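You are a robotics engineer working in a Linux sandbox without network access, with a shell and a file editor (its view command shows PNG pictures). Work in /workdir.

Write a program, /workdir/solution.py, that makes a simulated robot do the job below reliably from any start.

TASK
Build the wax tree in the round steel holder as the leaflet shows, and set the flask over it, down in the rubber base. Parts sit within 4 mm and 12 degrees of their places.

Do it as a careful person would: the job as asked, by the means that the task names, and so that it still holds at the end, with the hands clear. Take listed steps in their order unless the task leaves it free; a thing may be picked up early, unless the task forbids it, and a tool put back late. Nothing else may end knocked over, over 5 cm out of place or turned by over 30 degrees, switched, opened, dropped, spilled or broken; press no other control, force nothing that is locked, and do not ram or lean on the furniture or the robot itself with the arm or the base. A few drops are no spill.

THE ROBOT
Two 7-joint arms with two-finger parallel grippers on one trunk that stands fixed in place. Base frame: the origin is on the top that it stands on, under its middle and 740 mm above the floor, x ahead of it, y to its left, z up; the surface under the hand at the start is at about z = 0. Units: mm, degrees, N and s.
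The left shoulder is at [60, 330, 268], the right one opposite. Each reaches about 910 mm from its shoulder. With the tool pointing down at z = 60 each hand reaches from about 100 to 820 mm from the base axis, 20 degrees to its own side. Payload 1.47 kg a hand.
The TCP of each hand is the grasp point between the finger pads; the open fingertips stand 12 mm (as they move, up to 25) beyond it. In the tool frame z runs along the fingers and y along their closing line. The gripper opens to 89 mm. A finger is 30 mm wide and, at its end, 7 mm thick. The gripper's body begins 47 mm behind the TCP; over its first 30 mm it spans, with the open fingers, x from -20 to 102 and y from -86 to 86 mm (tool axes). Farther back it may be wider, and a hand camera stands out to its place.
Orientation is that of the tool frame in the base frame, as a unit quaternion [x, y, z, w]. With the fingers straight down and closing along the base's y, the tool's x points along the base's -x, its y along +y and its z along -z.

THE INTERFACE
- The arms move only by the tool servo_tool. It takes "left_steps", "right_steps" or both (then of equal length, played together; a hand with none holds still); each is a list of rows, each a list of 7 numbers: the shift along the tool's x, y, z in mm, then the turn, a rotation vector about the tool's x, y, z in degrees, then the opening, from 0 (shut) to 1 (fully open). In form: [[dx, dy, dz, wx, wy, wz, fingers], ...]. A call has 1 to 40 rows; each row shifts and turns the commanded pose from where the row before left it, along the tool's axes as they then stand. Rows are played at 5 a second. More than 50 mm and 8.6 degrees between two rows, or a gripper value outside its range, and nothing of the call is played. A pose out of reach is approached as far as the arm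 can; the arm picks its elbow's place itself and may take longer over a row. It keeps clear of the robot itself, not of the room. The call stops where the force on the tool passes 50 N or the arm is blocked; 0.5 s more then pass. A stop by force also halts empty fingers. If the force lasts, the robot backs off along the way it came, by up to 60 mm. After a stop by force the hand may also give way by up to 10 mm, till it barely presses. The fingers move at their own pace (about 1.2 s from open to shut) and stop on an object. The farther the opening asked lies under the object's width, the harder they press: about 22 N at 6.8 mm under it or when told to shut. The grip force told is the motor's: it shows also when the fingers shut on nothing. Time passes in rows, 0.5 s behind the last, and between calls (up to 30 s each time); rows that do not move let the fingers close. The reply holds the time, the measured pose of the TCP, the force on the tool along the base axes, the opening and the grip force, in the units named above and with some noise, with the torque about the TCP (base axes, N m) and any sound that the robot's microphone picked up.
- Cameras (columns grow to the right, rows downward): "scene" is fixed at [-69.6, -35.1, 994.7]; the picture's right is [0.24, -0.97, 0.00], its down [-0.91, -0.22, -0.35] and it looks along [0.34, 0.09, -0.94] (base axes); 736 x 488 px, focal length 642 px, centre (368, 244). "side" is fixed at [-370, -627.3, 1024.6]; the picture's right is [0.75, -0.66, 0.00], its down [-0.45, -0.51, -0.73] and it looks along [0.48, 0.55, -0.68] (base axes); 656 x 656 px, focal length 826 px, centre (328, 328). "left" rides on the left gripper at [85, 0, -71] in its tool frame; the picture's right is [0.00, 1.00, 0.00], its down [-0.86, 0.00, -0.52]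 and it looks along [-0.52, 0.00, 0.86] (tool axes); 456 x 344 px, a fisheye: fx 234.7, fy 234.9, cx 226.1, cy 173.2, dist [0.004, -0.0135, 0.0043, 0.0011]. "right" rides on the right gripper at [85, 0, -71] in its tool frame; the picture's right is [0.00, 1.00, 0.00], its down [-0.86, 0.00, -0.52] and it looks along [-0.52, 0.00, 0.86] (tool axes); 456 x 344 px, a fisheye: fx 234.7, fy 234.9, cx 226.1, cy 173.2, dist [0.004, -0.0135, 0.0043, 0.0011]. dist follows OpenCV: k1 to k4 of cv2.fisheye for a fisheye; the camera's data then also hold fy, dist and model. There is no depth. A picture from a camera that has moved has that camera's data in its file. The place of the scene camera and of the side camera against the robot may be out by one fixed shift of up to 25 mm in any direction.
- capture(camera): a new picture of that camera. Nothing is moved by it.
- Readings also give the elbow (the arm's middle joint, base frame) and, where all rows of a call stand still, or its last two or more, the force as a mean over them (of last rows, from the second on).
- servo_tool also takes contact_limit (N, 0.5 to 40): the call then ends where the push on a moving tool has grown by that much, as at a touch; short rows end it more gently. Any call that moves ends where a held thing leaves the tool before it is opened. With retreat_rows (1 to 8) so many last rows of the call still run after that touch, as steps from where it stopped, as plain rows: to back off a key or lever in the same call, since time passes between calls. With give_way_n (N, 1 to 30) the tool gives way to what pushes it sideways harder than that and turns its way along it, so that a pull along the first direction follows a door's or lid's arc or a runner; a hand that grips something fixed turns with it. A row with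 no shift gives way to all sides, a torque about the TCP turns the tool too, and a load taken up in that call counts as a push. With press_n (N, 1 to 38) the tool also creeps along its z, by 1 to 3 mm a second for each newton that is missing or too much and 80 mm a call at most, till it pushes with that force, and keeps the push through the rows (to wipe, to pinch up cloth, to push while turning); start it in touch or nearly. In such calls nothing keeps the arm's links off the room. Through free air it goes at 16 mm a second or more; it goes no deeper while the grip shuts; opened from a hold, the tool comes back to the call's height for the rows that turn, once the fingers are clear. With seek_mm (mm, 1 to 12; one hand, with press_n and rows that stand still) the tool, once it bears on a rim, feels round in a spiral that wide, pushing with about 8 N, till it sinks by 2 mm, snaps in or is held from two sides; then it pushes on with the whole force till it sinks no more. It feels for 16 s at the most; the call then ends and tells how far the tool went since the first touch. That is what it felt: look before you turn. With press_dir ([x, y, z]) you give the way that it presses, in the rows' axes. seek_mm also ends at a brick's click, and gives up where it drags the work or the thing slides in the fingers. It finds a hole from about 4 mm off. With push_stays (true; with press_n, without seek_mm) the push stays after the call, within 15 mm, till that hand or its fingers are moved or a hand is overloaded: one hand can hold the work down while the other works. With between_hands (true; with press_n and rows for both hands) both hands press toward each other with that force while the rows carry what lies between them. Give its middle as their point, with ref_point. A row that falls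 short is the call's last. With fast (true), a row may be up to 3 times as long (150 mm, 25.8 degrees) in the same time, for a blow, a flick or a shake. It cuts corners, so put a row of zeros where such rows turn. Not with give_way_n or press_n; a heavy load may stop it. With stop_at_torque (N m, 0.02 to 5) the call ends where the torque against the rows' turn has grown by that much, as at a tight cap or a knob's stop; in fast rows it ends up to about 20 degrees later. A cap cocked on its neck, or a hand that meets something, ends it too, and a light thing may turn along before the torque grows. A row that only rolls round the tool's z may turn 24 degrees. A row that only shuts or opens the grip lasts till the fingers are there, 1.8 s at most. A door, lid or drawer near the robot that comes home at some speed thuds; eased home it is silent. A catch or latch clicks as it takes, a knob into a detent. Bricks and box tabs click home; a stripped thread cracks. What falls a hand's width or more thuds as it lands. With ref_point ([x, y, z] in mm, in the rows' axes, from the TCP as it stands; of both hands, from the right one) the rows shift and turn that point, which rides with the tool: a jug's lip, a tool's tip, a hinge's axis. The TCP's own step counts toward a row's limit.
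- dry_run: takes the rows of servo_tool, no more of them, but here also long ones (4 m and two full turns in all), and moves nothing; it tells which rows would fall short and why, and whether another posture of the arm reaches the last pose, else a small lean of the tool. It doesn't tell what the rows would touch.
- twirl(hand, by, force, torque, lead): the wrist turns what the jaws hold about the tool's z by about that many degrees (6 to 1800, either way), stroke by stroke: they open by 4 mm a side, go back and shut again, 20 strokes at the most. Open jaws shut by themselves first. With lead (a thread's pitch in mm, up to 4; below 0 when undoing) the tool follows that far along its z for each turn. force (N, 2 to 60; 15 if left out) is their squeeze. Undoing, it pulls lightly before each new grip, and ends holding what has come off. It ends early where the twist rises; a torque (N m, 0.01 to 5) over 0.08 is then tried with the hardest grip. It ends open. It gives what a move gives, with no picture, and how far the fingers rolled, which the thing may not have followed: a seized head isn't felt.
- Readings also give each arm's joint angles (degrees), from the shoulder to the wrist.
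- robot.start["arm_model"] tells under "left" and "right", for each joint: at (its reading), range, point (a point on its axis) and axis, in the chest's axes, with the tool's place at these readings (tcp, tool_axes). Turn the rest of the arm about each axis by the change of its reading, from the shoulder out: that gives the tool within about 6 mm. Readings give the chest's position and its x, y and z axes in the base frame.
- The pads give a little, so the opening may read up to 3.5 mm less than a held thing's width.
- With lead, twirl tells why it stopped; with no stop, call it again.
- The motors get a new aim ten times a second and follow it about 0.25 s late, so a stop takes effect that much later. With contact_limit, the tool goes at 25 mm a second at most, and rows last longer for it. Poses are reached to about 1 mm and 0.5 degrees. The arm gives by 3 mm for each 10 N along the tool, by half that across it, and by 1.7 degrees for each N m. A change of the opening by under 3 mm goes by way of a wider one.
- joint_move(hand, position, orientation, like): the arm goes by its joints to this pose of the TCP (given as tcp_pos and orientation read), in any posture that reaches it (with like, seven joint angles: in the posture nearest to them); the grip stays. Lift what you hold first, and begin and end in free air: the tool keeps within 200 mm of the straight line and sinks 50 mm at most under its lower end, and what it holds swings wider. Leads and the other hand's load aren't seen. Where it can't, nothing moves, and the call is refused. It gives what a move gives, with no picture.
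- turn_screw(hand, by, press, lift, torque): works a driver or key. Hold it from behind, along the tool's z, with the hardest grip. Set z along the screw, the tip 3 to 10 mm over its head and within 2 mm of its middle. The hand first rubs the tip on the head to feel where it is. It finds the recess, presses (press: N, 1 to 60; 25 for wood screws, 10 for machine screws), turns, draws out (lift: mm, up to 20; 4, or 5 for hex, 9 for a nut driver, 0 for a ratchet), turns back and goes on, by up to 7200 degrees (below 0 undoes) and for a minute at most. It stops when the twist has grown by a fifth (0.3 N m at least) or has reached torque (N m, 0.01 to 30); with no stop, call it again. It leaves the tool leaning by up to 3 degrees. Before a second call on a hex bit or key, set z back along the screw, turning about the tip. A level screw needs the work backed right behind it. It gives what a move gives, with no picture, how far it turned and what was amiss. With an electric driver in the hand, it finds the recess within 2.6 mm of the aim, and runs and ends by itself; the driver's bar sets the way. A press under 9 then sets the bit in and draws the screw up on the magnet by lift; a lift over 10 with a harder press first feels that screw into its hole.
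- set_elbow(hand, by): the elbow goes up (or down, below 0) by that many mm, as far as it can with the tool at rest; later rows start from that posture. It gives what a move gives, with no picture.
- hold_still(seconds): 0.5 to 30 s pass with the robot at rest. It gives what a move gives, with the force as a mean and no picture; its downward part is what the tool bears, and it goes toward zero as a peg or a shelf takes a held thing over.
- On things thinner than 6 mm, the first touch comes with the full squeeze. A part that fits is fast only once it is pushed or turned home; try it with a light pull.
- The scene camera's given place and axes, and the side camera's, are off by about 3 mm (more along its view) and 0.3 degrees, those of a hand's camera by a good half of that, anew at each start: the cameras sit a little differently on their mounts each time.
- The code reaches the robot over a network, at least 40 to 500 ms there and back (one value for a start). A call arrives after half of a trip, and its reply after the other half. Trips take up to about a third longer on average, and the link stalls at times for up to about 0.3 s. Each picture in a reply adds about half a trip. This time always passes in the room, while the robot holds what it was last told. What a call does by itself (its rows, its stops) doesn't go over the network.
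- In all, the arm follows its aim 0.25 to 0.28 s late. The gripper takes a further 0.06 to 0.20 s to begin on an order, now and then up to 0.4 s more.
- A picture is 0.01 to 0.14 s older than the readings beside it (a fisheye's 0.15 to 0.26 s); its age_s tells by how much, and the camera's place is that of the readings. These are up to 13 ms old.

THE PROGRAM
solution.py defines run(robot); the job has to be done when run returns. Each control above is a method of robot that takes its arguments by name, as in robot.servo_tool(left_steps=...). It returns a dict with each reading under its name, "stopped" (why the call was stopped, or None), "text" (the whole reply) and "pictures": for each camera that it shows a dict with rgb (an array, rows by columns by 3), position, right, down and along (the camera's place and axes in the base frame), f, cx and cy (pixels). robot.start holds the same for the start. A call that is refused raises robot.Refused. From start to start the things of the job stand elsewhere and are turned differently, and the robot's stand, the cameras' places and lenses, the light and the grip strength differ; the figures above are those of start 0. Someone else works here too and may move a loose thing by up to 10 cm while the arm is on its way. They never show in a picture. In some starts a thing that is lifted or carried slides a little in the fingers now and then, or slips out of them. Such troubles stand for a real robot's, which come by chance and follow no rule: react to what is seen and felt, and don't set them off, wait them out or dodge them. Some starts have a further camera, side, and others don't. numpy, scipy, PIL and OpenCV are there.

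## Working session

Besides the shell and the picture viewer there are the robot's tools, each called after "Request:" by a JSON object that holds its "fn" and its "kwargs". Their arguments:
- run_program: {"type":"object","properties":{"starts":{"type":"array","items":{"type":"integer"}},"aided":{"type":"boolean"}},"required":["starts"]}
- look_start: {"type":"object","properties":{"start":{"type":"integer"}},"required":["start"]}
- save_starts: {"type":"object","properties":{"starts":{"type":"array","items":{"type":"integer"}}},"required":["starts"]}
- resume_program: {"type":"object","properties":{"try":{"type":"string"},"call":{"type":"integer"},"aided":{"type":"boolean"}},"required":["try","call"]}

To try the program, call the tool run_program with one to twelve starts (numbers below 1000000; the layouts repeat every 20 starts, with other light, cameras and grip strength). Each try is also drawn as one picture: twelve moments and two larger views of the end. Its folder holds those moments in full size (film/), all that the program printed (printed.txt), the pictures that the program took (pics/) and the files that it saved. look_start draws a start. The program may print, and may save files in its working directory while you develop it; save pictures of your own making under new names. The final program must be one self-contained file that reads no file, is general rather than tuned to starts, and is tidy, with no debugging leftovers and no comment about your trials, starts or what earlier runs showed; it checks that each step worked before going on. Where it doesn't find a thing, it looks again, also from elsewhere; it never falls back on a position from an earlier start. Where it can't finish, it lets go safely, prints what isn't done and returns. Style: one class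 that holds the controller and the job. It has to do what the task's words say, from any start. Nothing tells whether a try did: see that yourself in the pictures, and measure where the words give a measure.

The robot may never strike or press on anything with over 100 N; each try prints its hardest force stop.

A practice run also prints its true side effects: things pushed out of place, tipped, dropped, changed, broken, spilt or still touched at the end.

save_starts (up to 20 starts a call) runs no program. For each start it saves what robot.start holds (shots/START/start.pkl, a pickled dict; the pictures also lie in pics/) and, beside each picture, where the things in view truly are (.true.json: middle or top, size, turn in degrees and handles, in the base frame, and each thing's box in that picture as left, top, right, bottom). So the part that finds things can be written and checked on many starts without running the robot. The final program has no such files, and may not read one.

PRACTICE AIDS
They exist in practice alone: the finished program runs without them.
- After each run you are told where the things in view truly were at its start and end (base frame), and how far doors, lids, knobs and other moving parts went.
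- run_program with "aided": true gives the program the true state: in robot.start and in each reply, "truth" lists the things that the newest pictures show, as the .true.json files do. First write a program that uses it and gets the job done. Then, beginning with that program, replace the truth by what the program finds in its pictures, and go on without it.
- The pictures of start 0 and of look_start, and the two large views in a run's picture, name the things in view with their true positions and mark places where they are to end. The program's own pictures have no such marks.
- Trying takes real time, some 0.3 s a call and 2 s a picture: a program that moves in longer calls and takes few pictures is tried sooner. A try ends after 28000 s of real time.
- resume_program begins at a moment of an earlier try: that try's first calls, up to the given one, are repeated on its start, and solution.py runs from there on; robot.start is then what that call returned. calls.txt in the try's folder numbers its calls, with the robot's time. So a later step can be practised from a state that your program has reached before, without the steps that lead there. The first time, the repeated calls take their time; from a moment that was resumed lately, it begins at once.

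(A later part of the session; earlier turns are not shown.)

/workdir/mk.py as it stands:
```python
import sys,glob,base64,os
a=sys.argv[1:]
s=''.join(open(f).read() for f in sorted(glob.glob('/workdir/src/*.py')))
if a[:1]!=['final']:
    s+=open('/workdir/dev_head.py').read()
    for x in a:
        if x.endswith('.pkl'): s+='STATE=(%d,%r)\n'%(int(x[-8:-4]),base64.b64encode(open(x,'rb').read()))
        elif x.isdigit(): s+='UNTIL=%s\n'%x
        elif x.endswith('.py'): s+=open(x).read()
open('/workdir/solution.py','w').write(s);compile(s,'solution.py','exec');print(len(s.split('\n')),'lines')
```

```bash
cd /workdir; ls runs/039_start425 | head -8; ls runs/039_start425 | wc -l; ls runs/037_start405 | wc -l; df -h /workdir | tail -1; cp -r src src_c13; python mk.py final; awk 'length>120' solution.py | wc -l; cat src/1_geometry.py src/2_shapes.py src/2b_holds.py
```

```text
0
429
/dev/vda        252G  8.1G   74G  10% /
2207 lines
0
"""Builds the wax tree in the steel holder and sets the flask over it.

Lengths are in mm, angles in degrees, poses are 4 x 4 matrices in the base frame.
"""
import contextlib
import itertools
from types import SimpleNamespace

import cv2
import numpy as np
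from scipy.ndimage import gaussian_filter1d
from scipy.sparse.csgraph import dijkstra
from scipy.spatial import cKDTree
from scipy.spatial.transform import Rotation

# ---------------------------------------------------------------- geometry

X, Y, Z = np.eye(3)
DOWN = np.diag([-1.0, 1, -1])
norm, inv = np.linalg.norm, np.linalg.inv


def axis_turn(i, j, degrees):
    a = np.radians(degrees)
    R = np.zeros(np.shape(a) + (3, 3))
    R[..., 3 - i - j, 3 - i - j] = 1
    R[..., i, i] = R[..., j, j] = np.cos(a)
    R[..., j, i], R[..., i, j] = np.sin(a), -np.sin(a)
    return R


def rx(degrees):
    return axis_turn(1, 2, degrees)


def ry(degrees):
    return axis_turn(2, 0, degrees)


def rz(degrees):
    return axis_turn(0, 1, degrees)


def turn(vector):
    return Rotation.from_rotvec(vector, degrees=True).as_matrix()


def turn_vector(R):
    return Rotation.from_matrix(R).as_rotvec(degrees=True)


def pose(R=np.eye(3), p=(0, 0, 0)):
    T = np.zeros(np.shape(R)[:-2] + (4, 4))
    T[..., :3, :3], T[..., :3, 3], T[..., 3, 3] = R, p, 1
    return T


def shifted(T, by):
    return pose(T[:3, :3], T[:3, 3] + by)


def apply(T, points):
    return np.asarray(points, float) @ T[:3, :3].T + T[:3, 3]


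def wrap(degrees, period=360):
    return (degrees + period / 2) % period - period / 2


def heading(vector):
    return np.degrees(np.arctan2(vector[1], vector[0]))


def angle(a, b):
    return np.degrees(np.arccos(np.clip(a @ b / norm(a) / norm(b), -1, 1)))


def alike(A, B, shift, spin):
    return norm(A[:3, 3] - B[:3, 3]) < shift and norm(turn_vector(A[:3, :3].T @ B[:3, :3])) < spin


def tool_axes(yaw, tilt=0):
    """Fingers down, the camera looking towards yaw; a tilt swings the fingers that way."""
    return rz(yaw) @ ry(-tilt) @ DOWN


# ---------------------------------------------------------------- the arms

HANDS = ("left", "right")
OTHER = {"left": "right", "right": "left"}
MIRROR = {"left": np.diag([1.0, -1, 1]), "right": np.eye(3)}
SHOULDER, UPPER_ARM = np.array([60, -330, 268.0]), np.array([52.5, 0, 293])
FOREARM, WRIST = np.array([-77.5, 0, 342.5]), np.array([-76, 0, 246.8])
FLANGE = np.diag([-1.0, -1, 1])
LOW = np.array([-175, -116, -175, -3, -175, -95, -175])
HIGH = np.array([175, 118, 175, 181, 175, 178, 175])
EASY, EASY_SPAN = np.array([0, 0, 0, 100, 0, 55, 0]), np.array([110, 85, 110, 68, 130, 95, 155])
# The camera of a parked arm sees what the other arm holds up: along the closing line,
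# the same before another background, and across that line.
PARKED = np.array([0.0, -12, 2, 100, 33, 100, -15])
SHOWN = np.array([[36.0, -4, 4, 95, 15, 62, 55], [35, -1, 3, 93, 16, 61, 53], [36, -4, 4, 95, 15, 62, 145]])
# The feet of the camera mast and of the arms, and the mast's overhanging plate.
MAST_PLATE = np.array([[(-110, -28, 98), (74, 28, 122)]])
FOOTPRINTS = [(0, 0, 60), (60, 330, 70), (60, -330, 70)]
# Balls that cover the right arm: link, centre in the link's frame, radius. Link 0 is its foot, link 6 the hand.
BALLS = np.array([
    (0, 16, 0, -208, 63), (0, 16, 0, -160, 63), (0, 16, 0, -112, 63), (0, 0, 0, -60, 52),
    (0, 0, 0, 0, 54), (1, 0, 95, 0, 48), (1, 0, 95, 55, 48), (1, 0, 80, 110, 48),
    (1, 0, 0, 130, 48), (1, 0, 0, 180, 48), (2, 26, 0, 240, 48), (2, 52, 0, 293, 48),
    (3, 0, -90, 0, 46), (3, -77, -90, 0, 46), (3, -77, -50, 77, 45), (3, -77, 0, 127, 45),
    (4, 0, 0, -165, 44), (4, 0, -30, -120, 40), (4, 0, -65, -70, 34), (4, 0, -75, 0, 36),
    (5, 0, 0, 0, 45), (5, -5, 45, 0, 42), (5, -76, 15, -15, 46), (5, -76, 0, 35, 44),
    (5, -76, 0, 80, 42), (6, -10, 0, -115, 52), (6, 0, 35, -65, 38), (6, 0, -35, -65, 38),
    (6, 0, 0, 3, 36), (6, 50, 0, -105, 18), (6, 88, 0, -76, 22)], float)
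LINK, RADIUS = BALLS[:, 0].astype(int), BALLS[:, 4]
ELBOW, FINGERS = np.flatnonzero(LINK == 2)[-1], (LINK == 6) & (BALLS[:, 3] > 0)
# The shoulder and the upper arm bulge beyond their balls, and keep farther from a wall.
WALL_RADIUS = RADIUS + np.select([(LINK == 1) & (BALLS[:, 2] > 0), LINK < 3], [55, 27], 0)


def forward(hand, q):
    """The tool poses and the centres of the covering balls for rows of joint angles."""
    q = np.atleast_2d(q)
    R, frames = np.eye(3), []
    for k, about in enumerate((rz, ry, rz, ry, rz, ry, rz)):
        R = R @ about(q[:, k])
        frames.append(R)
    frames[0], frames[6] = rz(np.zeros(len(q))), R @ FLANGE
    shoulder = np.tile(SHOULDER, (len(q), 1))
    elbow = shoulder + frames[2] @ UPPER_ARM
    wrist = elbow + frames[3] @ FOREARM
    tcp = wrist + frames[5] @ WRIST
    origins = np.array([shoulder, shoulder, shoulder, elbow, wrist, wrist, tcp])
    centres = np.einsum("bnij,bj->nbi", np.array(frames)[LINK], BALLS[:, 1:4])
    M = MIRROR[hand]
    return pose(M @ frames[6] @ M, tcp @ M), (centres + origins[LINK].swapaxes(0, 1)) @ M


def inverse(hand, T, spare=4):
    """All postures for a tool pose, in steps of the last joint, that keep off the joint limits."""
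    M = MIRROR[hand]
    q7 = np.arange(-171.0, 172, 1.5)
    R6 = M @ T[:3, :3] @ M @ FLANGE @ rz(-q7)
    reach = M @ T[:3, 3] - R6 @ WRIST - SHOULDER
    a, b = norm(UPPER_ARM), norm(FOREARM)
    bend = ((reach ** 2).sum(1) - a * a - b * b) / (2 * a * b)
    ok = abs(bend) < 0.985
    q7, R6, reach = q7[ok], R6[ok], reach[ok]
    q4 = np.degrees(np.arccos(bend[ok])) + angle(UPPER_ARM, FOREARM)
    w4, w6 = ry(-q4) @ UPPER_ARM + FOREARM, np.einsum("nji,nj->ni", R6, reach)
    with np.errstate(invalid="ignore"):
        spread = np.arccos(w4[:, 2] / np.hypot(w6[:, 0], w6[:, 2]))
    found = []
    for wrist_side, shoulder_side in itertools.product((1, -1), repeat=2):
        q6 = wrap(np.degrees(wrist_side * spread - np.arctan2(w6[:, 0], w6[:, 2])))
        q5 = wrap(heading(w4.T) - heading(np.einsum("nij,nj->in", ry(q6), w6)))
        R3 = R6 @ ry(-q6) @ rz(-q5) @ ry(-q4)
        q1 = heading(shoulder_side * R3[:, :2, 2].T)
        q2 = shoulder_side * np.degrees(np.arccos(np.clip(R3[:, 2, 2], -1, 1)))
        q3 = heading(shoulder_side * (R3[:, 2, :2] * [-1, 1]).T)
        found.append(np.stack([q1, q2, q3, q4, q5, q6, q7], 1))
    q = np.concatenate(found)
    return q[((q > LOW + spare) & (q < HIGH - spare)).all(1)]


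def finger_reach(opening):
    """How far the fingertips stand beyond the TCP."""
    return np.interp(opening, [0, 8, 22, 44.6, 66.6, 89], [24.8, 25.4, 25.3, 23.6, 19.7, 12.2])


def hand_boxes(opening):
    """Boxes (lowest and highest corner, tool frame) that cover the hand; the first four are fingers."""
    h, t = opening / 2, finger_reach(opening)
    side = np.array([[(-15, h, t - 40), (15, h + 7, t)],
                     [(-8.5, h + 7, t - 40), (8.5, h + 13.5, t - 9.5)],
                     [(-14, h + 1, -50), (14, h + 20, t - 40)],
                     [(-9, h + 13, -88), (9, 56 + 0.7 * h, t - 55)]])
    mirrored = np.sort(side * [1, -1, 1], axis=1)
    body = np.array([[(-24, -52, -85), (29, 52, -46)], [(-38, -52, -165), (38, 52, -85)],
                     [(-57, -19, -145), (-30, 19, -82)], [(29, -7, -130), (78, 7, -80)],
                     [(70, -13, -95), (107, 13, -58)]])
    return np.concatenate([side[:2], mirrored[:2], side[2:], mirrored[2:], body])


def corners(boxes):
    picks = np.array(list(itertools.product((0, 1), repeat=3)))
    return np.asarray(boxes, float)[..., picks, [0, 1, 2]]


def bounds(points):
    return np.array([[points.min(0), points.max(0)]])


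def box_gaps(boxes, points):
    """For each box the distance to the nearest point, below 0 where one lies inside."""
    if not len(points):
        return np.full(len(boxes), 99.0)
    d = np.maximum(boxes[:, None, 0] - points, points - boxes[:, None, 1])
    return (norm(np.maximum(d, 0), axis=2) + np.minimum(d.max(2), 0)).min(1)


# ---------------------------------------------------------------- the things

def circle(r, z, x=0.0, n=24):
    a = np.linspace(0, 2 * np.pi, n, endpoint=False)
    return np.stack([x + r * np.cos(a), r * np.sin(a), np.full(n, z)], 1)


def lathe(profile, x=0.0, n=20):
    return np.concatenate([circle(r, z, x, n) for r, z in profile])


def turned_skin(profile, step, x=0.0):
    """Points on the surface that a profile of (radius, height) sweeps out."""
    rings = []
    for a, b in zip(profile, profile[1:]):
        for r, z in np.linspace(a, b, int(norm(np.subtract(a, b)) / step) + 2):
            rings.append(circle(r, z, x, int(2 * np.pi * r / step) + 1))
    return np.concatenate(rings)


def box_skin(low, high, step):
    """Points on the top and the sides of a box."""
    axes = [np.linspace(a, b, int((b - a) / step) + 2) for a, b in zip(low, high)]
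    P = np.stack(np.meshgrid(*axes), -1).reshape(-1, 3)
    return P[(P[:, :2] == low[:2]).any(1) | (P == high).any(1)]


def shape(colour, hulls, skin, middle, period=0, rims=()):
    """A model: convex pieces, surface points, the height of its middle, its turn symmetry."""
    ends = np.cumsum([0] + [len(piece) for piece in (*hulls, *rims)])
    pieces = [np.arange(a, b) for a, b in zip(ends, ends[1:])]
    points = np.concatenate([*hulls, *rims])
    boxes = np.concatenate([bounds(np.concatenate(part)) for part in (hulls[:-1], hulls[-1:]) if part])
    return SimpleNamespace(
        colour=colour, points=points, boxes=boxes + [[-1], [1]], hulls=pieces[:len(hulls)], rims=pieces[len(hulls):],
        skin=np.concatenate(skin), middle=middle * Z, period=period,
        size=norm(points - middle * Z, axis=1).max(), height=points[:, 2].max())


def trunk_shape(length):
    pin = [(2.7, 0), (3.5, 0.8), (3.5, length - 0.8), (2.7, length)]
    body = [(5.95, 7.8), (5.95, length - 7.8)]
    skin = turned_skin(pin[:2] + body + pin[2:] + [(0, length)], 2.5)
    return shape("red", [lathe(pin), lathe(body)], [skin], length / 2)


def runner_shape():
    hub, socket = [(7.5, 0), (7.5, 18)], [(5.15, 0), (5.15, 10.6)]
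    arm = lathe([(2.85, 5), (2.85, 26)], n=8)[:, ::-1] + 2.45 * Z
    hulls, skin = [lathe(hub)], [turned_skin(hub + [(4, 18)], 3)]
    for R in rz(72 * np.arange(5)):
        hulls += [lathe(socket, SOCKET_CIRCLE) @ R.T, arm @ R.T]
        skin += [turned_skin(socket + [(3, 10.6)], 3, SOCKET_CIRCLE) @ R.T,
                 box_skin((9, -2, 2.5), (23, 2, 5.3), 4) @ R.T]
    return shape("red", hulls, skin, 6, period=72)


def ring_cut(kind, a):
    """A ring's outer radius and half width at an angle from its top."""
    return [np.interp(abs(a), [0, 15, 30, 45, 60, 90, 180], row) for row in RINGS[kind][2:]]


def ring_shape(kind, colour):
    """A ring in the plane y = 0, on a stem."""
    (centre, inner, _, _), cuts = RINGS[kind], []
    for a in np.linspace(-180, 180, 25):
        r, w = ring_cut(kind, a)
        cut = [(0, s * y, z) for s in (1, -1)
               for y, z in ((w - 0.4, inner), (w, (inner + r) / 2), (w - 1.2, r))]
        cuts.append(cut @ ry(a).T + centre * Z)
    stem = [(1.3, 0), (2, 0.7), (2, centre - inner - 0.5)]
    hulls = [np.concatenate(cuts[k:k + 2]) for k in range(24)] + [lathe(stem, n=10)]
    return shape(colour, hulls, cuts + [turned_skin(stem, 2.5)], centre, period=180)


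def heart_shape():
    pin, collar = [(2.7, 0), (3.4, 0.7), (3.4, 8)], [(4.9, 7.8), (4.9, 9.3), (3.4, 15)]
    hulls = [lathe(pin), lathe(collar)]
    for side in (1, -1):
        lobe = np.vstack([circle(5.93, 0, 5.9 * side, 16)[:, [0, 2, 1]] + 30.1 * Z,
                          [(2.5, 0, 16), (-2.5, 0, 16)]])
        hulls.append(np.vstack([lobe + 2.9 * Y, lobe - 2.9 * Y]))
    skin = hulls[2:] + [turned_skin(pin + collar, 2.5), box_skin((-6, -2.9, 22), (6, 2.9, 33), 3)]
    return shape("purple", hulls, skin, 22, period=180)


def rack_shape(x, y):
    box = (-x, -y, 0), (x, y, 14.2)
    return shape("wood", [corners(box)], [box_skin(*box, 3.5)], 14, period=180)


def holder_shape():
    lug = (-11, -83.6, 0), (11, 83.6, 4.6)
    skin = [turned_skin([(63.8, 0), (63.8, 10.1), (58.5, 10.1), (57, 4), (0, 4)], 3),
            box_skin(*lug, 3.5)]
    skin += [turned_skin([(4.5, 7), (0, 7)], 3) + 74 * side * Y for side in (1, -1)]
    return shape("steel", [lathe([(63.8, 0), (63.8, 10.1)], n=72), corners(lug)], skin, 7, 180)


def base_shape():
    profile = [(55.9, 0), (55.9, 19), (51, 19), (51, 5), (8, 5), (8, 16), (4, 16)]
    return shape("black", [lathe(profile[:2], n=72)], [turned_skin(profile, 4)], 10)


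def flask_shape():
    wall = [(50, 0), (50, 130)]
    skin = [turned_skin(wall, 5), circle(48, 130, n=60)]
    return shape("grey", [lathe(wall, n=72)], skin, 65, rims=[circle(49, 130, n=72)])


SOCKET_CIRCLE = 29.0
# The rings: height of the centre, inner radius, and outer radii and half widths from top to stem.
RINGS = {"signet": (27, 9.55, [13.3, 13.9, 14.2, 13.5, 12.3, 11.6, 11.25], [5.25, 5.1, 4.8, 4.1, 3.3, 2.5, 2.4]),
         "band": (26.5, 9, [11.6] * 7, [4.4] * 7)}
SHAPES = {
    "holder": holder_shape(), "base": base_shape(), "flask": flask_shape(),
    "rack": rack_shape(39.2, 101), "block": rack_shape(24.5, 61),
    "short trunk": trunk_shape(27), "long trunk": trunk_shape(45),
    "runner": runner_shape(), "heart": heart_shape(),
    "signet": ring_shape("signet", "olive"), "band": ring_shape("band", "blue")}
COUNTS = {kind: 1 for kind in SHAPES} | {"signet": 5, "band": 5, "runner": 2}
ROUND = {"holder": (63.8, 10), "base": (55.9, 19), "flask": (49, 130)}
TRUNKS = ("short trunk", "long trunk")
# What the flask hides, and a runner of what lies under it.
SCREENS = {"flask": np.array([[(-47, -47, 0), (47, 47, 130)]]), "runner": np.array([[(-27, -27, 0), (27, 27, 10)]])}
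# The lean of each part's axis when it lies on its side.
LYING = {"signet": 85, "band": 90, "heart": 95, "short trunk": 90, "long trunk": 90}
# How far a fit may shift and turn a thing: at rest, in any attitude, on its pin, rocking on its pin.
FLAT, FREE = [4, 4, 0.01, 0.01, 0.01, 10], [3, 3, 3, 10, 10, 10]
SEATED, ROCKING = [1, 1, 0.01, 0.01, 0.01, 6], [1, 1, 0.3, 6, 6, 6]
# The same between the pads, which close along y: held by flat or tapered faces, round the axis, by its edges.
BY_FACES, BY_TAPER = [2, 0.15, 2, 0.3, 2, 0.3], [2, 0.5, 2, 3, 4, 1]
BY_SHAFT, BY_EDGES = [2, 0.15, 2, 0.3, 2, 8], [2, 0.5, 2, 3, 6, 3]
# Where the small wooden block is screwed down, from the holder.
BLOCK_PLACE = np.array([55.2, 164.8, 0])
# The mouths of the rack's holes, and the height at which a ring stands in one.
RACK_HOLES, IN_RACK = np.array([(x, y, 14.2) for x in (-20, 20) for y in range(-80, 81, 40)]), 6.3


def new_thing(kind, T, fixed=False):
    return SimpleNamespace(kind=kind, T=T, fixed=fixed, score=0, leans=False, vague=False, examined=False,
                           views=[], hold=None)


def middle_of(thing):
    return apply(thing.T, SHAPES[thing.kind].middle)


def is_lying(thing):
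    return thing.T[2, 2] < 0.7


def skin_of(thing):
    return apply(thing.T, SHAPES[thing.kind].skin)


# ---------------------------------------------------------------- grips and seats

# How exactly a hold controls its part: to move it aside, to set it in a firm hole, in a loose socket.
ROUGH, FAIR, EXACT = range(3)


def hold(frame, tilt, width, below, gap, slack, grade, cost=0):
    """A way to grip a part. The frame lies at the point to be gripped, z up, y along the closing line.

    The fingers reach `below` under that point; tilted, they do so with one corner. The result's
    grip is the part's pose in the tool frame.
    """
    R, a = tool_axes(0, tilt), np.radians(abs(tilt))
    inset = below / (np.sin(a) + np.cos(a))
    contact = np.array([np.sign(tilt) * (15 - inset), 0, finger_reach(width) - inset])
    return SimpleNamespace(grip=inv(frame @ pose(R, -R @ contact)), contact=contact, width=width,
                           opening=width + 2 * gap, slack=slack, grade=grade, cost=cost)


def upright_holds(tips, width, gap, yaw_step=180, slack=BY_SHAFT):
    return [hold(pose(rz(yaw), (tips + 6) * Z), tilt, width, 6, gap, slack, EXACT, 2 * abs(tilt))
            for yaw in range(0, 360, yaw_step) for tilt in (0, 22, -22, 38, -38)]


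def lying_frames(height):
    for up, along in itertools.product((Y, -Y), (Z, -Z)):
        yield pose(np.array([along, np.cross(up, along), up]).T, height * Z)


def lying_holds(height, width, below):
    return [hold(frame, tilt, width, below, 3, BY_EDGES, FAIR, 30 + abs(abs(tilt) - 45))
            for frame in lying_frames(height) for tilt in (0, 25, -25, 35, -35, 45, -45, 55, -55, 62, -62)]


def ring_holds(kind):
    """Holds for a lying ring: across it, askew across it, by its stem, or by its wall."""
    centre, inner, _, _ = RINGS[kind]
    holds = lying_holds(centre + 0.2, 23.2, 3.4)
    for frame, way, tilt in itertools.product(lying_frames(centre), (25, -25), (0, 40, -40)):
        holds.append(hold(frame @ pose(rz(way)), tilt, 23.5, 3.2, 3, BY_EDGES, ROUGH, 60))
    for frame, tilt in itertools.product(lying_frames(7), (32, -32, 45, -45, 58, -58)):
        holds.append(hold(frame, tilt, 4, 1.4, 3, BY_EDGES, ROUGH, 130))
    for a, up, along in itertools.product((0, 45, -45, 90, -90, 130, -130), (Y, -Y), (X, -X)):
        outer, half_width = ring_cut(kind, a)
        point = (inner - 0.9 + outer) / 2 * Z + (half_width - 2) * up
        frame = pose(ry(a), centre * Z) @ pose(np.array([along, np.cross(up, along), up]).T, point)
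        width, below = outer - inner + 0.9, min(half_width - 0.4, 3.6)
        holds += [hold(frame, tilt, width, below, 2.6, BY_EDGES, ROUGH, 110 + 2 * abs(abs(tilt) - 45))
                  for tilt in (33, -33, 45, -45, 58, -58)]
    skin = SHAPES[kind].skin
    return [grasp for grasp in holds if box_gaps(hand_boxes(grasp.opening), apply(grasp.grip, skin)).min() > 0.8]


# Seen from the side, a held part appears this much farther from the hand's own camera than it is.
GAUGE_OFFSET = np.array([0.3, 0, -0.45])
# The opening of an empty hand that hovers over its work: wide enough to look between the fingers.
LOOKING = 50
# After so many setbacks a part is put down and gripped anew; after so many seconds the job is given up.
HOPELESS, PATIENCE = 4, 5000
# How far the flask is lifted to clear the tree.
OVER_TREE = 140
# Where both hands work most easily, and how far a part is drawn that lies too close to something.
MAT_MIDDLE, DRAG = np.array([330, 30, 0]), 40
HOLDS = {
    "base": upright_holds(7, 16, 5, 30),
    "short trunk": upright_holds(10, 11.9, 4, 30) + lying_holds(14, 11.9, 4.5),
    "long trunk": upright_holds(32, 11.9, 3, 18) + lying_holds(34, 11.9, 4.5),
    "runner": upright_holds(8.5, 14.5, 2.75, 18),
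    "heart": upright_holds(27.4, 5.8, 3, slack=BY_FACES) + lying_holds(30, 23.6, 2.6),
    "signet": upright_holds(31, 10.5, 2.5, slack=BY_TAPER) + ring_holds("signet"),
    "band": upright_holds(24, 8.8, 3, slack=BY_FACES) + ring_holds("band"),
    "flask": [hold(pose(rz(yaw)) @ pose(p=(0, 47.8 * side, 106)), 0, 4.4, 6, 4, BY_EDGES, EXACT)
              for yaw in range(0, 360, 18) for side in (1, -1)]}


def new_seat(name, kind, on, height, depth, yaw=None, radius=0):
    """A part's place on another: its height there, how deep it goes in, its turn, its distance from the axis."""
    return SimpleNamespace(name=name, kind=kind, on=on, height=height, depth=depth, yaw=yaw, radius=radius)


def ring_seats(kind, runner):
    """The sockets in an order that keeps the loose runner in balance."""
    return [new_seat(f"{kind} {k + 1}", kind, runner, 2.6, 8, yaw, SOCKET_CIRCLE)
            for k, yaw in enumerate((36, 180, -36, 108, -108))]


SEATS = [new_seat("rubber base", "base", "holder", 4, 6),
         new_seat("short trunk", "short trunk", "rubber base", 9.3, 7),
         new_seat("lower runner", "runner", "short trunk", 19.2, 7.8, 180),
         *ring_seats("signet", "lower runner"),
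         new_seat("long trunk", "long trunk", "lower runner", 10.2, 7.8),
         new_seat("upper runner", "runner", "long trunk", 37.2, 7.8, 180),
         *ring_seats("band", "upper runner"),
         new_seat("heart", "heart", "upper runner", 10.2, 7.8, 90),
         new_seat("flask", "flask", "rubber base", 5, 14)]
# After each stage the tree is checked, since the next one closes it in.
STAGES = SEATS[:8], SEATS[8:-1], SEATS[-1:]
# Where a part's foot is tried, from the aimed place, when it lands on the rim of its hole.
PROBES = [0 * X, *(1.3 * rz(a) @ X for a in (0, 180, 120, 300, 60, 240))]


def new_goal(T, cost, grade=ROUGH, depth=0, seat=None, rise=55):
    """A pose for a part: on the mat, in a hole of some depth, or in its seat."""
    outward = rz(seat.yaw) @ X if seat and seat.radius else 0 * X
    return SimpleNamespace(T=T, cost=cost, grade=grade, depth=depth, seat=seat, rise=rise, outward=outward)
```

Request:
{"fn": "run_program", "kwargs": {"starts": [502,504,506,508,510,511,513,514,515,517], "aided": false}}

```text
start 502: the program ran to its end; ended at 1442 s after 1065 calls; force stops 0; side effects: none; picture: runs/040_start502/film.png
truly, at the start (base frame, mm): rubber sprue base middle [411.0, -266.0, 10.0], turned -86.0 degrees; short wax trunk middle [152.0, 272.0, 14.0], turned 86.0 degrees; wax runner middle [171.0, -199.0, 9.0], turned 148.0 degrees; green signet pattern middle [510.0, 253.0, 4.0], turned -135.0 degrees; green signet pattern middle [413.0, 233.0, 4.0], turned 17.0 degrees; green signet pattern middle [452.0, 105.0, 4.0], turned 2.0 degrees; green signet pattern middle [273.0, -227.0, 4.0], turned 159.0 degrees; green signet pattern middle [444.0, -164.0, 4.0], turned -174.0 degrees; long wax trunk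 middle [240.0, -166.0, 23.0], turned -91.0 degrees; wax runner middle [205.0, -339.0, 9.0], turned -1.0 degrees; blue band pattern middle [172.0, 206.0, 25.0], turned 32.0 degrees; blue band pattern middle [194.0, 172.0, 25.0], turned 32.0 degrees; blue band pattern middle [215.0, 138.0, 25.0], turned 32.0 degrees; blue band pattern middle [236.0, 104.0, 25.0], turned 32.0 degrees; blue band pattern middle [258.0, 71.0, 25.0], turned 32.0 degrees; purple heart pattern middle [168.0, -66.0, 18.0], turned 1.0 degrees
truly, at the end (base frame, mm): rubber sprue base middle [338.0, -69.0, 14.0], turned -84.0 degrees; short wax trunk middle [338.0, -70.0, 26.0], turned 111.0 degrees; wax runner middle [335.0, -70.0, 41.0], turned -92.0 degrees; green signet pattern middle [330.0, -98.0, 55.0], turned -107.0 degrees; green signet pattern middle [332.0, -43.0, 55.0], turned 109.0 degrees; green signet pattern middle [359.0, -90.0, 55.0], turned -37.0 degrees; green signet pattern middle [310.0, -70.0, 55.0], turned -177.0 degrees; green signet pattern middle [363.0, -56.0, 55.0], turned 35.0 degrees; long wax trunk middle [338.0, -70.0, 65.0], turned -85.0 degrees; wax runner middle [340.0, -69.0, 89.0], turned 126.0 degrees; blue band pattern middle [330.0, -98.0, 102.0], turned 71.0 degrees; blue band pattern middle [329.0, -42.0, 102.0], turned 107.0 degrees; blue band pattern middle [359.0, -88.0, 102.0], turned 144.0 degrees; blue band pattern middle [307.0, -71.0, 102.0], turned -179.0 degrees; blue band pattern middle [360.0, -55.0, 102.0], turned 36.0 degrees; purple heart pattern middle [337.0, -70.0, 108.0], turned 90.0 degrees

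start 504: the program ran to its end; ended at 1756 s after 1301 calls; force stops 0; side effects: none; picture: runs/040_start504/film.png
truly, at the start (base frame, mm): rubber sprue base middle [319.0, -282.0, 10.0], turned 118.0 degrees; short wax trunk middle [365.0, 64.0, 14.0], turned -97.0 degrees; wax runner middle [334.0, -104.0, 9.0], turned -72.0 degrees; green signet pattern middle [214.0, 244.0, 4.0], turned 80.0 degrees; green signet pattern middle [222.0, 339.0, 4.0], turned 65.0 degrees; green signet pattern middle [332.0, 213.0, 4.0], turned 81.0 degrees; green signet pattern middle [89.0, -104.0, 4.0], turned 40.0 degrees; green signet pattern middle [204.0, -117.0, 12.0], turned 112.0 degrees; long wax trunk middle [401.0, -149.0, 23.0], turned 104.0 degrees; wax runner middle [180.0, -255.0, 9.0], turned -50.0 degrees; blue band pattern middle [181.0, 134.0, 25.0], turned -19.0 degrees; blue band pattern middle [168.0, 96.0, 25.0], turned -19.0 degrees; blue band pattern middle [156.0, 58.0, 25.0], turned -19.0 degrees; blue band pattern middle [143.0, 20.0, 25.0], turned -19.0 degrees; blue band pattern middle [130.0, -18.0, 25.0], turned -19.0 degrees; purple heart pattern middle [362.0, 19.0, 18.0], turned -155.0 degrees
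truly, at the end (base frame, mm): rubber sprue base middle [237.0, -69.0, 14.0], turned 126.0 degrees; short wax trunk middle [237.0, -69.0, 26.0], turned -98.0 degrees; wax runner middle [239.0, -71.0, 41.0], turned 53.0 degrees; green signet pattern middle [260.0, -87.0, 55.0], turned 144.0 degrees; green signet pattern middle [229.0, -98.0, 55.0], turned -108.0 degrees; green signet pattern middle [229.0, -44.0, 55.0], turned 109.0 degrees; green signet pattern middle [262.0, -53.0, 55.0], turned 34.0 degrees; long wax trunk middle [237.0, -70.0, 65.0], turned 105.0 degrees; wax runner middle [239.0, -68.0, 89.0], turned 126.0 degrees; blue band pattern middle [230.0, -98.0, 102.0], turned 72.0 degrees; blue band pattern middle [228.0, -42.0, 102.0], turned 108.0 degrees; blue band pattern middle [261.0, -86.0, 102.0], turned 143.0 degrees; blue band pattern middle [210.0, -70.0, 102.0], turned -1.0 degrees; blue band pattern middle [262.0, -53.0, 102.0], turned -145.0 degrees; purple heart pattern middle [237.0, -70.0, 108.0], turned 90.0 degrees; perforated steel flask middle [237.0, -70.0, 74.0], turned -58.0 degrees

start 506: the program ran to its end; ended at 2009 s after 1232 calls; force stops 0; side effects: none; picture: runs/040_start506/film.png
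truly, at the start (base frame, mm): rubber sprue base middle [399.0, -216.0, 10.0], turned -28.0 degrees; short wax trunk middle [425.0, 210.0, 14.0], turned 179.0 degrees; wax runner middle [198.0, -272.0, 9.0], turned -162.0 degrees; green signet pattern middle [177.0, 21.0, 4.0], turned -26.0 degrees; green signet pattern middle [288.0, 37.0, 13.0], turned 148.0 degrees; green signet pattern middle [96.0, 12.0, 4.0], turned 53.0 degrees; green signet pattern middle [268.0, -202.0, 4.0], turned -160.0 degrees; green signet pattern middle [78.0, -90.0, 4.0], turned -118.0 degrees; long wax trunk middle [278.0, -24.0, 27.0], turned 75.0 degrees; wax runner middle [408.0, -35.0, 9.0], turned 165.0 degrees; blue band pattern middle [255.0, 268.0, 25.0], turned -1.0 degrees; blue band pattern middle [254.0, 228.0, 25.0], turned -1.0 degrees; blue band pattern middle [254.0, 188.0, 25.0], turned -1.0 degrees; blue band pattern middle [253.0, 148.0, 25.0], turned -1.0 degrees; blue band pattern middle [253.0, 108.0, 25.0], turned -1.0 degrees; purple heart pattern middle [379.0, 37.0, 18.0], turned 32.0 degrees
truly, at the end (base frame, mm): rubber sprue base middle [286.0, -20.0, 14.0], turned -26.0 degrees; short wax trunk middle [286.0, -20.0, 26.0], turned -176.0 degrees; wax runner middle [285.0, -23.0, 89.0], turned -18.0 degrees; green signet pattern middle [275.0, 6.0, 55.0], turned 108.0 degrees; green signet pattern middle [308.0, -4.0, 55.0], turned 39.0 degrees; green signet pattern middle [311.0, -36.0, 55.0], turned -35.0 degrees; green signet pattern middle [255.0, -20.0, 55.0], turned -180.0 degrees; green signet pattern middle [276.0, -47.0, 55.0], turned -107.0 degrees; long wax trunk middle [285.0, -20.0, 65.0], turned 96.0 degrees; wax runner middle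 [288.0, -18.0, 41.0], turned 128.0 degrees; blue band pattern middle [275.0, -49.0, 102.0], turned -108.0 degrees; blue band pattern middle [276.0, 6.0, 102.0], turned -71.0 degrees; blue band pattern middle [309.0, -38.0, 102.0], turned -36.0 degrees; blue band pattern middle [258.0, -19.0, 102.0], turned 0.0 degrees; blue band pattern middle [309.0, -3.0, 102.0], turned 38.0 degrees; purple heart pattern middle [286.0, -20.0, 108.0], turned -90.0 degrees

start 508: the program ran to its end; ended at 1226 s after 947 calls; force stops 0; side effects: none; picture: runs/040_start508/film.png
truly, at the start (base frame, mm): rubber sprue base middle [324.0, -208.0, 10.0], turned 78.0 degrees; short wax trunk middle [195.0, 435.0, 14.0], turned 64.0 degrees; wax runner middle [128.0, 114.0, 9.0], turned 6.0 degrees; green signet pattern middle [103.0, 204.0, 4.0], turned -153.0 degrees; green signet pattern middle [183.0, -124.0, 4.0], turned 145.0 degrees; green signet pattern middle [291.0, 377.0, 4.0], turned -109.0 degrees; green signet pattern middle [448.0, -16.0, 4.0], turned 92.0 degrees; green signet pattern middle [444.0, 299.0, 4.0], turned -96.0 degrees; long wax trunk middle [300.0, -83.0, 23.0], turned -165.0 degrees; wax runner middle [218.0, 48.0, 9.0], turned -13.0 degrees; blue band pattern middle [302.0, 315.0, 25.0], turned 0.0 degrees; blue band pattern middle [302.0, 275.0, 25.0], turned 0.0 degrees; blue band pattern middle [302.0, 235.0, 25.0], turned 0.0 degrees; blue band pattern middle [302.0, 195.0, 25.0], turned 0.0 degrees; blue band pattern middle [302.0, 155.0, 25.0], turned 0.0 degrees; purple heart pattern middle [396.0, -73.0, 18.0], turned -126.0 degrees
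truly, at the end (base frame, mm): rubber sprue base middle [336.0, 30.0, 14.0], turned 79.0 degrees; short wax trunk middle [336.0, 30.0, 26.0], turned 69.0 degrees; wax runner middle [338.0, 31.0, 89.0], turned 126.0 degrees; green signet pattern middle [329.0, 1.0, 55.0], turned -106.0 degrees; green signet pattern middle [361.0, 45.0, 55.0], turned 35.0 degrees; green signet pattern middle [361.0, 12.0, 55.0], turned -33.0 degrees; green signet pattern middle [328.0, 55.0, 55.0], turned 111.0 degrees; green signet pattern middle [309.0, 28.0, 55.0], turned -1.0 degrees; long wax trunk middle [336.0, 29.0, 65.0], turned -170.0 degrees; wax runner middle [338.0, 31.0, 41.0], turned 127.0 degrees; blue band pattern middle [327.0, 1.0, 102.0], turned 72.0 degrees; blue band pattern middle [327.0, 55.0, 102.0], turned -73.0 degrees; blue band pattern middle [359.0, 11.0, 102.0], turned 143.0 degrees; blue band pattern middle [306.0, 29.0, 102.0], turned 179.0 degrees; blue band pattern middle [358.0, 46.0, 102.0], turned -144.0 degrees; purple heart pattern middle [336.0, 29.0, 108.0], turned -90.0 degrees

start 510: the program ran to its end; ended at 4131 s after 2464 calls; force stops 0; side effects: none; picture: runs/040_start510/film.png
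truly, at the start (base frame, mm): rubber sprue base middle [366.0, -173.0, 10.0], turned -94.0 degrees; short wax trunk middle [445.0, 311.0, 14.0], turned 4.0 degrees; wax runner middle [150.0, -11.0, 9.0], turned 133.0 degrees; green signet pattern middle [456.0, 206.0, 4.0], turned -15.0 degrees; green signet pattern middle [259.0, 388.0, 4.0], turned -134.0 degrees; green signet pattern middle [425.0, -76.0, 4.0], turned 143.0 degrees; green signet pattern middle [318.0, -5.0, 8.0], turned -134.0 degrees; green signet pattern middle [248.0, 82.0, 4.0], turned -92.0 degrees; long wax trunk middle [180.0, 306.0, 23.0], turned -52.0 degrees; wax runner middle [111.0, -149.0, 9.0], turned 53.0 degrees; blue band pattern middle [314.0, 319.0, 25.0], turned 1.0 degrees; blue band pattern middle [315.0, 279.0, 25.0], turned 1.0 degrees; blue band pattern middle [316.0, 239.0, 25.0], turned 1.0 degrees; blue band pattern middle [317.0, 199.0, 25.0], turned 1.0 degrees; blue band pattern middle [318.0, 159.0, 25.0], turned 1.0 degrees; purple heart pattern middle [157.0, 234.0, 18.0], turned 79.0 degrees
truly, at the end (base frame, mm): rubber sprue base middle [336.0, 30.0, 14.0], turned -95.0 degrees; short wax trunk middle [354.0, 25.0, 15.0], turned 158.0 degrees; wax runner middle [433.0, -81.0, 9.0], turned -9.0 degrees; green signet pattern middle [271.0, 314.0, 26.0], turned -120.0 degrees; green signet pattern middle [272.0, 274.0, 26.0], turned -180.0 degrees; green signet pattern middle [289.0, -123.0, 4.0], turned 114.0 degrees; green signet pattern middle [458.0, -91.0, 23.0], turned 29.0 degrees; green signet pattern middle [408.0, -24.0, 4.0], turned -80.0 degrees; long wax trunk middle [207.0, 76.0, 23.0], turned -71.0 degrees; wax runner middle [208.0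, -31.0, 9.0], turned 48.0 degrees; blue band pattern middle [311.0, 316.0, 25.0], turned 1.0 degrees; blue band pattern middle [312.0, 276.0, 25.0], turned 1.0 degrees; blue band pattern middle [339.0, 8.0, 25.0], turned -18.0 degrees; blue band pattern middle [275.0, 196.0, 25.0], turned 60.0 degrees; blue band pattern middle [273.0, 235.0, 25.0], turned 0.0 degrees; purple heart pattern middle [157.0, 234.0, 18.0], turned 79.0 degrees
Stopped: there is no way to grip the band. Not done: short trunk, lower runner, signet 1, signet 2, signet 3, signet 4, signet 5, long trunk, upper runner, band 1, band 2, band 3, band 4, band 5, heart, flask

start 511: the program ran to its end; ended at 1866 s after 1244 calls; force stops 0; side effects: none; picture: runs/040_start511/film.png
truly, at the start (base frame, mm): rubber sprue base middle [349.0, -175.0, 10.0], turned -90.0 degrees; short wax trunk middle [289.0, 12.0, 18.0], turned -175.0 degrees; wax runner middle [49.0, -218.0, 9.0], turned 175.0 degrees; green signet pattern middle [291.0, 108.0, 4.0], turned -168.0 degrees; green signet pattern middle [97.0, -35.0, 4.0], turned 58.0 degrees; green signet pattern middle [94.0, 52.0, 4.0], turned -83.0 degrees; green signet pattern middle [281.0, -45.0, 8.0], turned -171.0 degrees; green signet pattern middle [136.0, -159.0, 4.0], turned 110.0 degrees; long wax trunk middle [316.0, 264.0, 23.0], turned 92.0 degrees; wax runner middle [404.0, -56.0, 9.0], turned 33.0 degrees; blue band pattern middle [252.0, 265.0, 25.0], turned 0.0 degrees; blue band pattern middle [252.0, 225.0, 25.0], turned 0.0 degrees; blue band pattern middle [252.0, 185.0, 25.0], turned 0.0 degrees; blue band pattern middle [252.0, 145.0, 25.0], turned 0.0 degrees; blue band pattern middle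 [252.0, 105.0, 25.0], turned 0.0 degrees; purple heart pattern middle [53.0, 232.0, 18.0], turned 153.0 degrees
truly, at the end (base frame, mm): rubber sprue base middle [287.0, -21.0, 14.0], turned -83.0 degrees; short wax trunk middle [287.0, -21.0, 26.0], turned -158.0 degrees; wax runner middle [289.0, -23.0, 89.0], turned 55.0 degrees; green signet pattern middle [279.0, -48.0, 55.0], turned -107.0 degrees; green signet pattern middle [279.0, 7.0, 55.0], turned 110.0 degrees; green signet pattern middle [310.0, -4.0, 55.0], turned -145.0 degrees; green signet pattern middle [312.0, -39.0, 55.0], turned 144.0 degrees; long wax trunk middle [287.0, -21.0, 65.0], turned 95.0 degrees; wax runner middle [286.0, -24.0, 41.0], turned -17.0 degrees; blue band pattern middle [280.0, -48.0, 102.0], turned -108.0 degrees; blue band pattern middle [278.0, 5.0, 102.0], turned -72.0 degrees; blue band pattern middle [311.0, -38.0, 102.0], turned 145.0 degrees; blue band pattern middle [258.0, -22.0, 102.0], turned -180.0 degrees; blue band pattern middle [309.0, -2.0, 102.0], turned -144.0 degrees; purple heart pattern middle [287.0, -21.0, 108.0], turned 90.0 degrees; perforated steel flask middle [286.0, -21.0, 74.0], turned -122.0 degrees

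start 513: the program ran to its end; ended at 2141 s after 1321 calls; force stops 0; side effects: none; picture: runs/040_start513/film.png
truly, at the start (base frame, mm): rubber sprue base middle [368.0, -240.0, 10.0], turned -69.0 degrees; short wax trunk middle [401.0, 207.0, 14.0], turned -92.0 degrees; wax runner middle [118.0, 20.0, 9.0], turned 117.0 degrees; green signet pattern middle [193.0, 53.0, 4.0], turned 142.0 degrees; green signet pattern middle [291.0, 24.0, 8.0], turned 63.0 degrees; green signet pattern middle [227.0, -115.0, 4.0], turned -20.0 degrees; green signet pattern middle [340.0, 30.0, 8.0], turned 40.0 degrees; green signet pattern middle [171.0, -146.0, 4.0], turned -70.0 degrees; long wax trunk middle [78.0, 241.0, 23.0], turned 56.0 degrees; wax runner middle [229.0, -224.0, 9.0], turned 19.0 degrees; blue band pattern middle [246.0, 299.0, 25.0], turned 0.0 degrees; blue band pattern middle [245.0, 259.0, 25.0], turned 0.0 degrees; blue band pattern middle [245.0, 219.0, 25.0], turned 0.0 degrees; blue band pattern middle [245.0, 179.0, 25.0], turned 0.0 degrees; blue band pattern middle [245.0, 139.0, 25.0], turned 0.0 degrees; purple heart pattern middle [442.0, 102.0, 18.0], turned 133.0 degrees
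truly, at the end (base frame, mm): rubber sprue base middle [286.0, -19.0, 14.0], turned -70.0 degrees; short wax trunk middle [286.0, -19.0, 26.0], turned -94.0 degrees; wax runner middle [285.0, -22.0, 41.0], turned -27.0 degrees; green signet pattern middle [314.0, -5.0, 55.0], turned -165.0 degrees; green signet pattern middle [258.0, -13.0, 55.0], turned 176.0 degrees; green signet pattern middle [307.0, -37.0, 55.0], turned -33.0 degrees; green signet pattern middle [275.0, -44.0, 55.0], turned -127.0 degrees; green signet pattern middle [281.0, 12.0, 55.0], turned 111.0 degrees; long wax trunk middle [287.0, -19.0, 65.0], turned 166.0 degrees; wax runner middle [285.0, -22.0, 89.0], turned -22.0 degrees; blue band pattern middle [276.0, -47.0, 102.0], turned 67.0 degrees; blue band pattern middle [280.0, 7.0, 102.0], turned -78.0 degrees; blue band pattern middle [309.0, -38.0, 102.0], turned 138.0 degrees; blue band pattern middle [258.0, -19.0, 102.0], turned 174.0 degrees; blue band pattern middle [310.0, -5.0, 102.0], turned -149.0 degrees; purple heart pattern middle [287.0, -19.0, 108.0], turned 84.0 degrees

start 514: the program ran to its end; ended at 1689 s after 1181 calls; force stops 0; side effects: none; picture: runs/040_start514/film.png
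truly, at the start (base frame, mm): rubber sprue base middle [492.0, -322.0, 10.0], turned 8.0 degrees; short wax trunk middle [127.0, -74.0, 14.0], turned -51.0 degrees; wax runner middle [442.0, -164.0, 9.0], turned 82.0 degrees; green signet pattern middle [210.0, 43.0, 4.0], turned 4.0 degrees; green signet pattern middle [251.0, 7.0, 4.0], turned 133.0 degrees; green signet pattern middle [172.0, -175.0, 4.0], turned 21.0 degrees; green signet pattern middle [459.0, 43.0, 4.0], turned 60.0 degrees; green signet pattern middle [502.0, -104.0, 4.0], turned -109.0 degrees; long wax trunk middle [448.0, 183.0, 23.0], turned -72.0 degrees; wax runner middle [262.0, -254.0, 9.0], turned -170.0 degrees; blue band pattern middle [299.0, 265.0, 25.0], turned 8.0 degrees; blue band pattern middle [305.0, 225.0, 25.0], turned 8.0 degrees; blue band pattern middle [310.0, 186.0, 25.0], turned 8.0 degrees; blue band pattern middle [316.0, 146.0, 25.0], turned 8.0 degrees; blue band pattern middle [322.0, 107.0, 25.0], turned 8.0 degrees; purple heart pattern middle [172.0, 92.0, 18.0], turned 25.0 degrees
truly, at the end (base frame, mm): rubber sprue base middle [336.0, -71.0, 14.0], turned 6.0 degrees; short wax trunk middle [336.0, -71.0, 26.0], turned -45.0 degrees; wax runner middle [336.0, -68.0, 41.0], turned -164.0 degrees; green signet pattern middle [361.0, -90.0, 55.0], turned 142.0 degrees; green signet pattern middle [361.0, -56.0, 55.0], turned 36.0 degrees; green signet pattern middle [328.0, -43.0, 55.0], turned -74.0 degrees; green signet pattern middle [328.0, -100.0, 55.0], turned 70.0 degrees; green signet pattern middle [309.0, -72.0, 55.0], turned 176.0 degrees; long wax trunk middle [337.0, -71.0, 65.0], turned -68.0 degrees; wax runner middle [336.0,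 -74.0, 89.0], turned -18.0 degrees; blue band pattern middle [327.0, -100.0, 102.0], turned 72.0 degrees; blue band pattern middle [329.0, -42.0, 102.0], turned -71.0 degrees; blue band pattern middle [360.0, -88.0, 102.0], turned 144.0 degrees; blue band pattern middle [306.0, -72.0, 102.0], turned 1.0 degrees; blue band pattern middle [360.0, -55.0, 102.0], turned -142.0 degrees; purple heart pattern middle [337.0, -71.0, 108.0], turned 90.0 degrees

start 515: the program ran to its end; ended at 1691 s after 1078 calls; force stops 0; side effects: none; picture: runs/040_start515/film.png
truly, at the start (base frame, mm): rubber sprue base middle [362.0, -267.0, 10.0], turned 59.0 degrees; short wax trunk middle [261.0, -171.0, 14.0], turned -90.0 degrees; wax runner middle [195.0, -220.0, 9.0], turned 172.0 degrees; green signet pattern middle [421.0, 231.0, 4.0], turned 160.0 degrees; green signet pattern middle [425.0, 179.0, 4.0], turned -24.0 degrees; green signet pattern middle [134.0, -95.0, 4.0], turned 116.0 degrees; green signet pattern middle [343.0, -136.0, 4.0], turned 134.0 degrees; green signet pattern middle [424.0, -37.0, 4.0], turned -91.0 degrees; long wax trunk middle [330.0, 261.0, 23.0], turned 136.0 degrees; wax runner middle [128.0, 6.0, 9.0], turned -7.0 degrees; blue band pattern middle [193.0, 261.0, 25.0], turned 10.0 degrees; blue band pattern middle [200.0, 222.0, 25.0], turned 10.0 degrees; blue band pattern middle [207.0, 183.0, 25.0], turned 10.0 degrees; blue band pattern middle [215.0, 143.0, 25.0], turned 10.0 degrees; blue band pattern middle [222.0, 104.0, 25.0], turned 10.0 degrees; purple heart pattern middle [255.0, 334.0, 18.0], turned 28.0 degrees
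truly, at the end (base frame, mm): rubber sprue base middle [288.0, -20.0, 14.0], turned 59.0 degrees; short wax trunk middle [287.0, -20.0, 26.0], turned -55.0 degrees; wax runner middle [290.0, -21.0, 41.0], turned 53.0 degrees; green signet pattern middle [280.0, -46.0, 55.0], turned -107.0 degrees; green signet pattern middle [311.0, -39.0, 55.0], turned -36.0 degrees; green signet pattern middle [259.0, -21.0, 55.0], turned -180.0 degrees; green signet pattern middle [310.0, -4.0, 55.0], turned 39.0 degrees; green signet pattern middle [280.0, 6.0, 55.0], turned 111.0 degrees; long wax trunk middle [288.0, -20.0, 65.0], turned 139.0 degrees; wax runner middle [290.0, -18.0, 89.0], turned 126.0 degrees; blue band pattern middle [279.0, -47.0, 102.0], turned 71.0 degrees; blue band pattern middle [277.0, 8.0, 102.0], turned -72.0 degrees; blue band pattern middle [312.0, -35.0, 102.0], turned 144.0 degrees; blue band pattern middle [260.0, -19.0, 102.0], turned -179.0 degrees; blue band pattern middle [312.0, -4.0, 102.0], turned 36.0 degrees; purple heart pattern middle [288.0, -19.0, 108.0], turned 90.0 degrees

start 517: the program ran to its end; ended at 1829 s after 1232 calls; force stops 0; side effects: none; picture: runs/040_start517/film.png
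truly, at the start (base frame, mm): rubber sprue base middle [495.0, -221.0, 10.0], turned 83.0 degrees; short wax trunk middle [172.0, 169.0, 14.0], turned 97.0 degrees; wax runner middle [288.0, -231.0, 9.0], turned -70.0 degrees; green signet pattern middle [481.0, 154.0, 4.0], turned -55.0 degrees; green signet pattern middle [189.0, 104.0, 4.0], turned -16.0 degrees; green signet pattern middle [166.0, 304.0, 4.0], turned 26.0 degrees; green signet pattern middle [312.0, -17.0, 13.0], turned -5.0 degrees; green signet pattern middle [200.0, -176.0, 4.0], turned -136.0 degrees; long wax trunk middle [249.0, 6.0, 23.0], turned -71.0 degrees; wax runner middle [180.0, -34.0, 9.0], turned 157.0 degrees; blue band pattern middle [312.0, 231.0, 25.0], turned 2.0 degrees; blue band pattern middle [313.0, 191.0, 25.0], turned 2.0 degrees; blue band pattern middle [315.0, 151.0, 25.0], turned 2.0 degrees; blue band pattern middle [316.0, 111.0, 25.0], turned 2.0 degrees; blue band pattern middle [318.0, 71.0, 25.0], turned 2.0 degrees; purple heart pattern middle [290.0, 329.0, 18.0], turned -155.0 degrees
truly, at the end (base frame, mm): rubber sprue base middle [336.0, -71.0, 14.0], turned 83.0 degrees; short wax trunk middle [336.0, -71.0, 26.0], turned 118.0 degrees; wax runner middle [339.0, -72.0, 89.0], turned 55.0 degrees; green signet pattern middle [359.0, -86.0, 55.0], turned -36.0 degrees; green signet pattern middle [307.0, -68.0, 55.0], turned 179.0 degrees; green signet pattern middle [328.0, -100.0, 55.0], turned -107.0 degrees; green signet pattern middle [360.0, -52.0, 55.0], turned -146.0 degrees; green signet pattern middle [329.0, -41.0, 55.0], turned 107.0 degrees; long wax trunk middle [337.0, -70.0, 65.0], turned -52.0 degrees; wax runner middle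 [339.0, -69.0, 41.0], turned 126.0 degrees; blue band pattern middle [327.0, -100.0, 102.0], turned -108.0 degrees; blue band pattern middle [328.0, -45.0, 102.0], turned 109.0 degrees; blue band pattern middle [361.0, -89.0, 102.0], turned 145.0 degrees; blue band pattern middle [307.0, -73.0, 102.0], turned -178.0 degrees; blue band pattern middle [361.0, -55.0, 102.0], turned -143.0 degrees; purple heart pattern middle [337.0, -71.0, 108.0], turned -90.0 degrees
```

```bash
cd /workdir; for r in runs/040_*; do echo $r $(ls $r | tr '\n' ' ') $(ls $r/pics | wc -l) "printed: $(cat $r/printed.txt | head -c 200)"; done; head -5 runs/040_start513/calls.txt | cut -c1-300
```

```text
runs/040_start502 calls.txt film film.png pics printed.txt solution.py 372 printed: 
runs/040_start504 calls.txt film film.png pics printed.txt solution.py 416 printed: 
runs/040_start506 calls.txt film film.png pics printed.txt solution.py 416 printed: 
runs/040_start508 calls.txt film film.png pics printed.txt solution.py 362 printed: 
runs/040_start510 calls.txt film film.png pics printed.txt solution.py 958 printed: Stopped: there is no way to grip the band. Not done: short trunk, lower runner, signet 1, signet 2, signet 3, signet 4, signet 5, long trunk, upper runner, band 1, band 2, band 3, band 4, band 5, hear
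runs/040_start511 calls.txt film film.png pics printed.txt solution.py 402 printed: 
runs/040_start513 calls.txt film film.png pics printed.txt solution.py 436 printed: 
runs/040_start514 calls.txt film film.png pics printed.txt solution.py 382 printed: 
runs/040_start515 calls.txt film film.png pics printed.txt solution.py 370 printed: 
runs/040_start517 calls.txt film film.png pics printed.txt solution.py 406 printed: 
1 1.2 s joint_move
2 2.5 s joint_move
3 3.7 s joint_move
4 5.0 s joint_move
5 6.4 s joint_move
```

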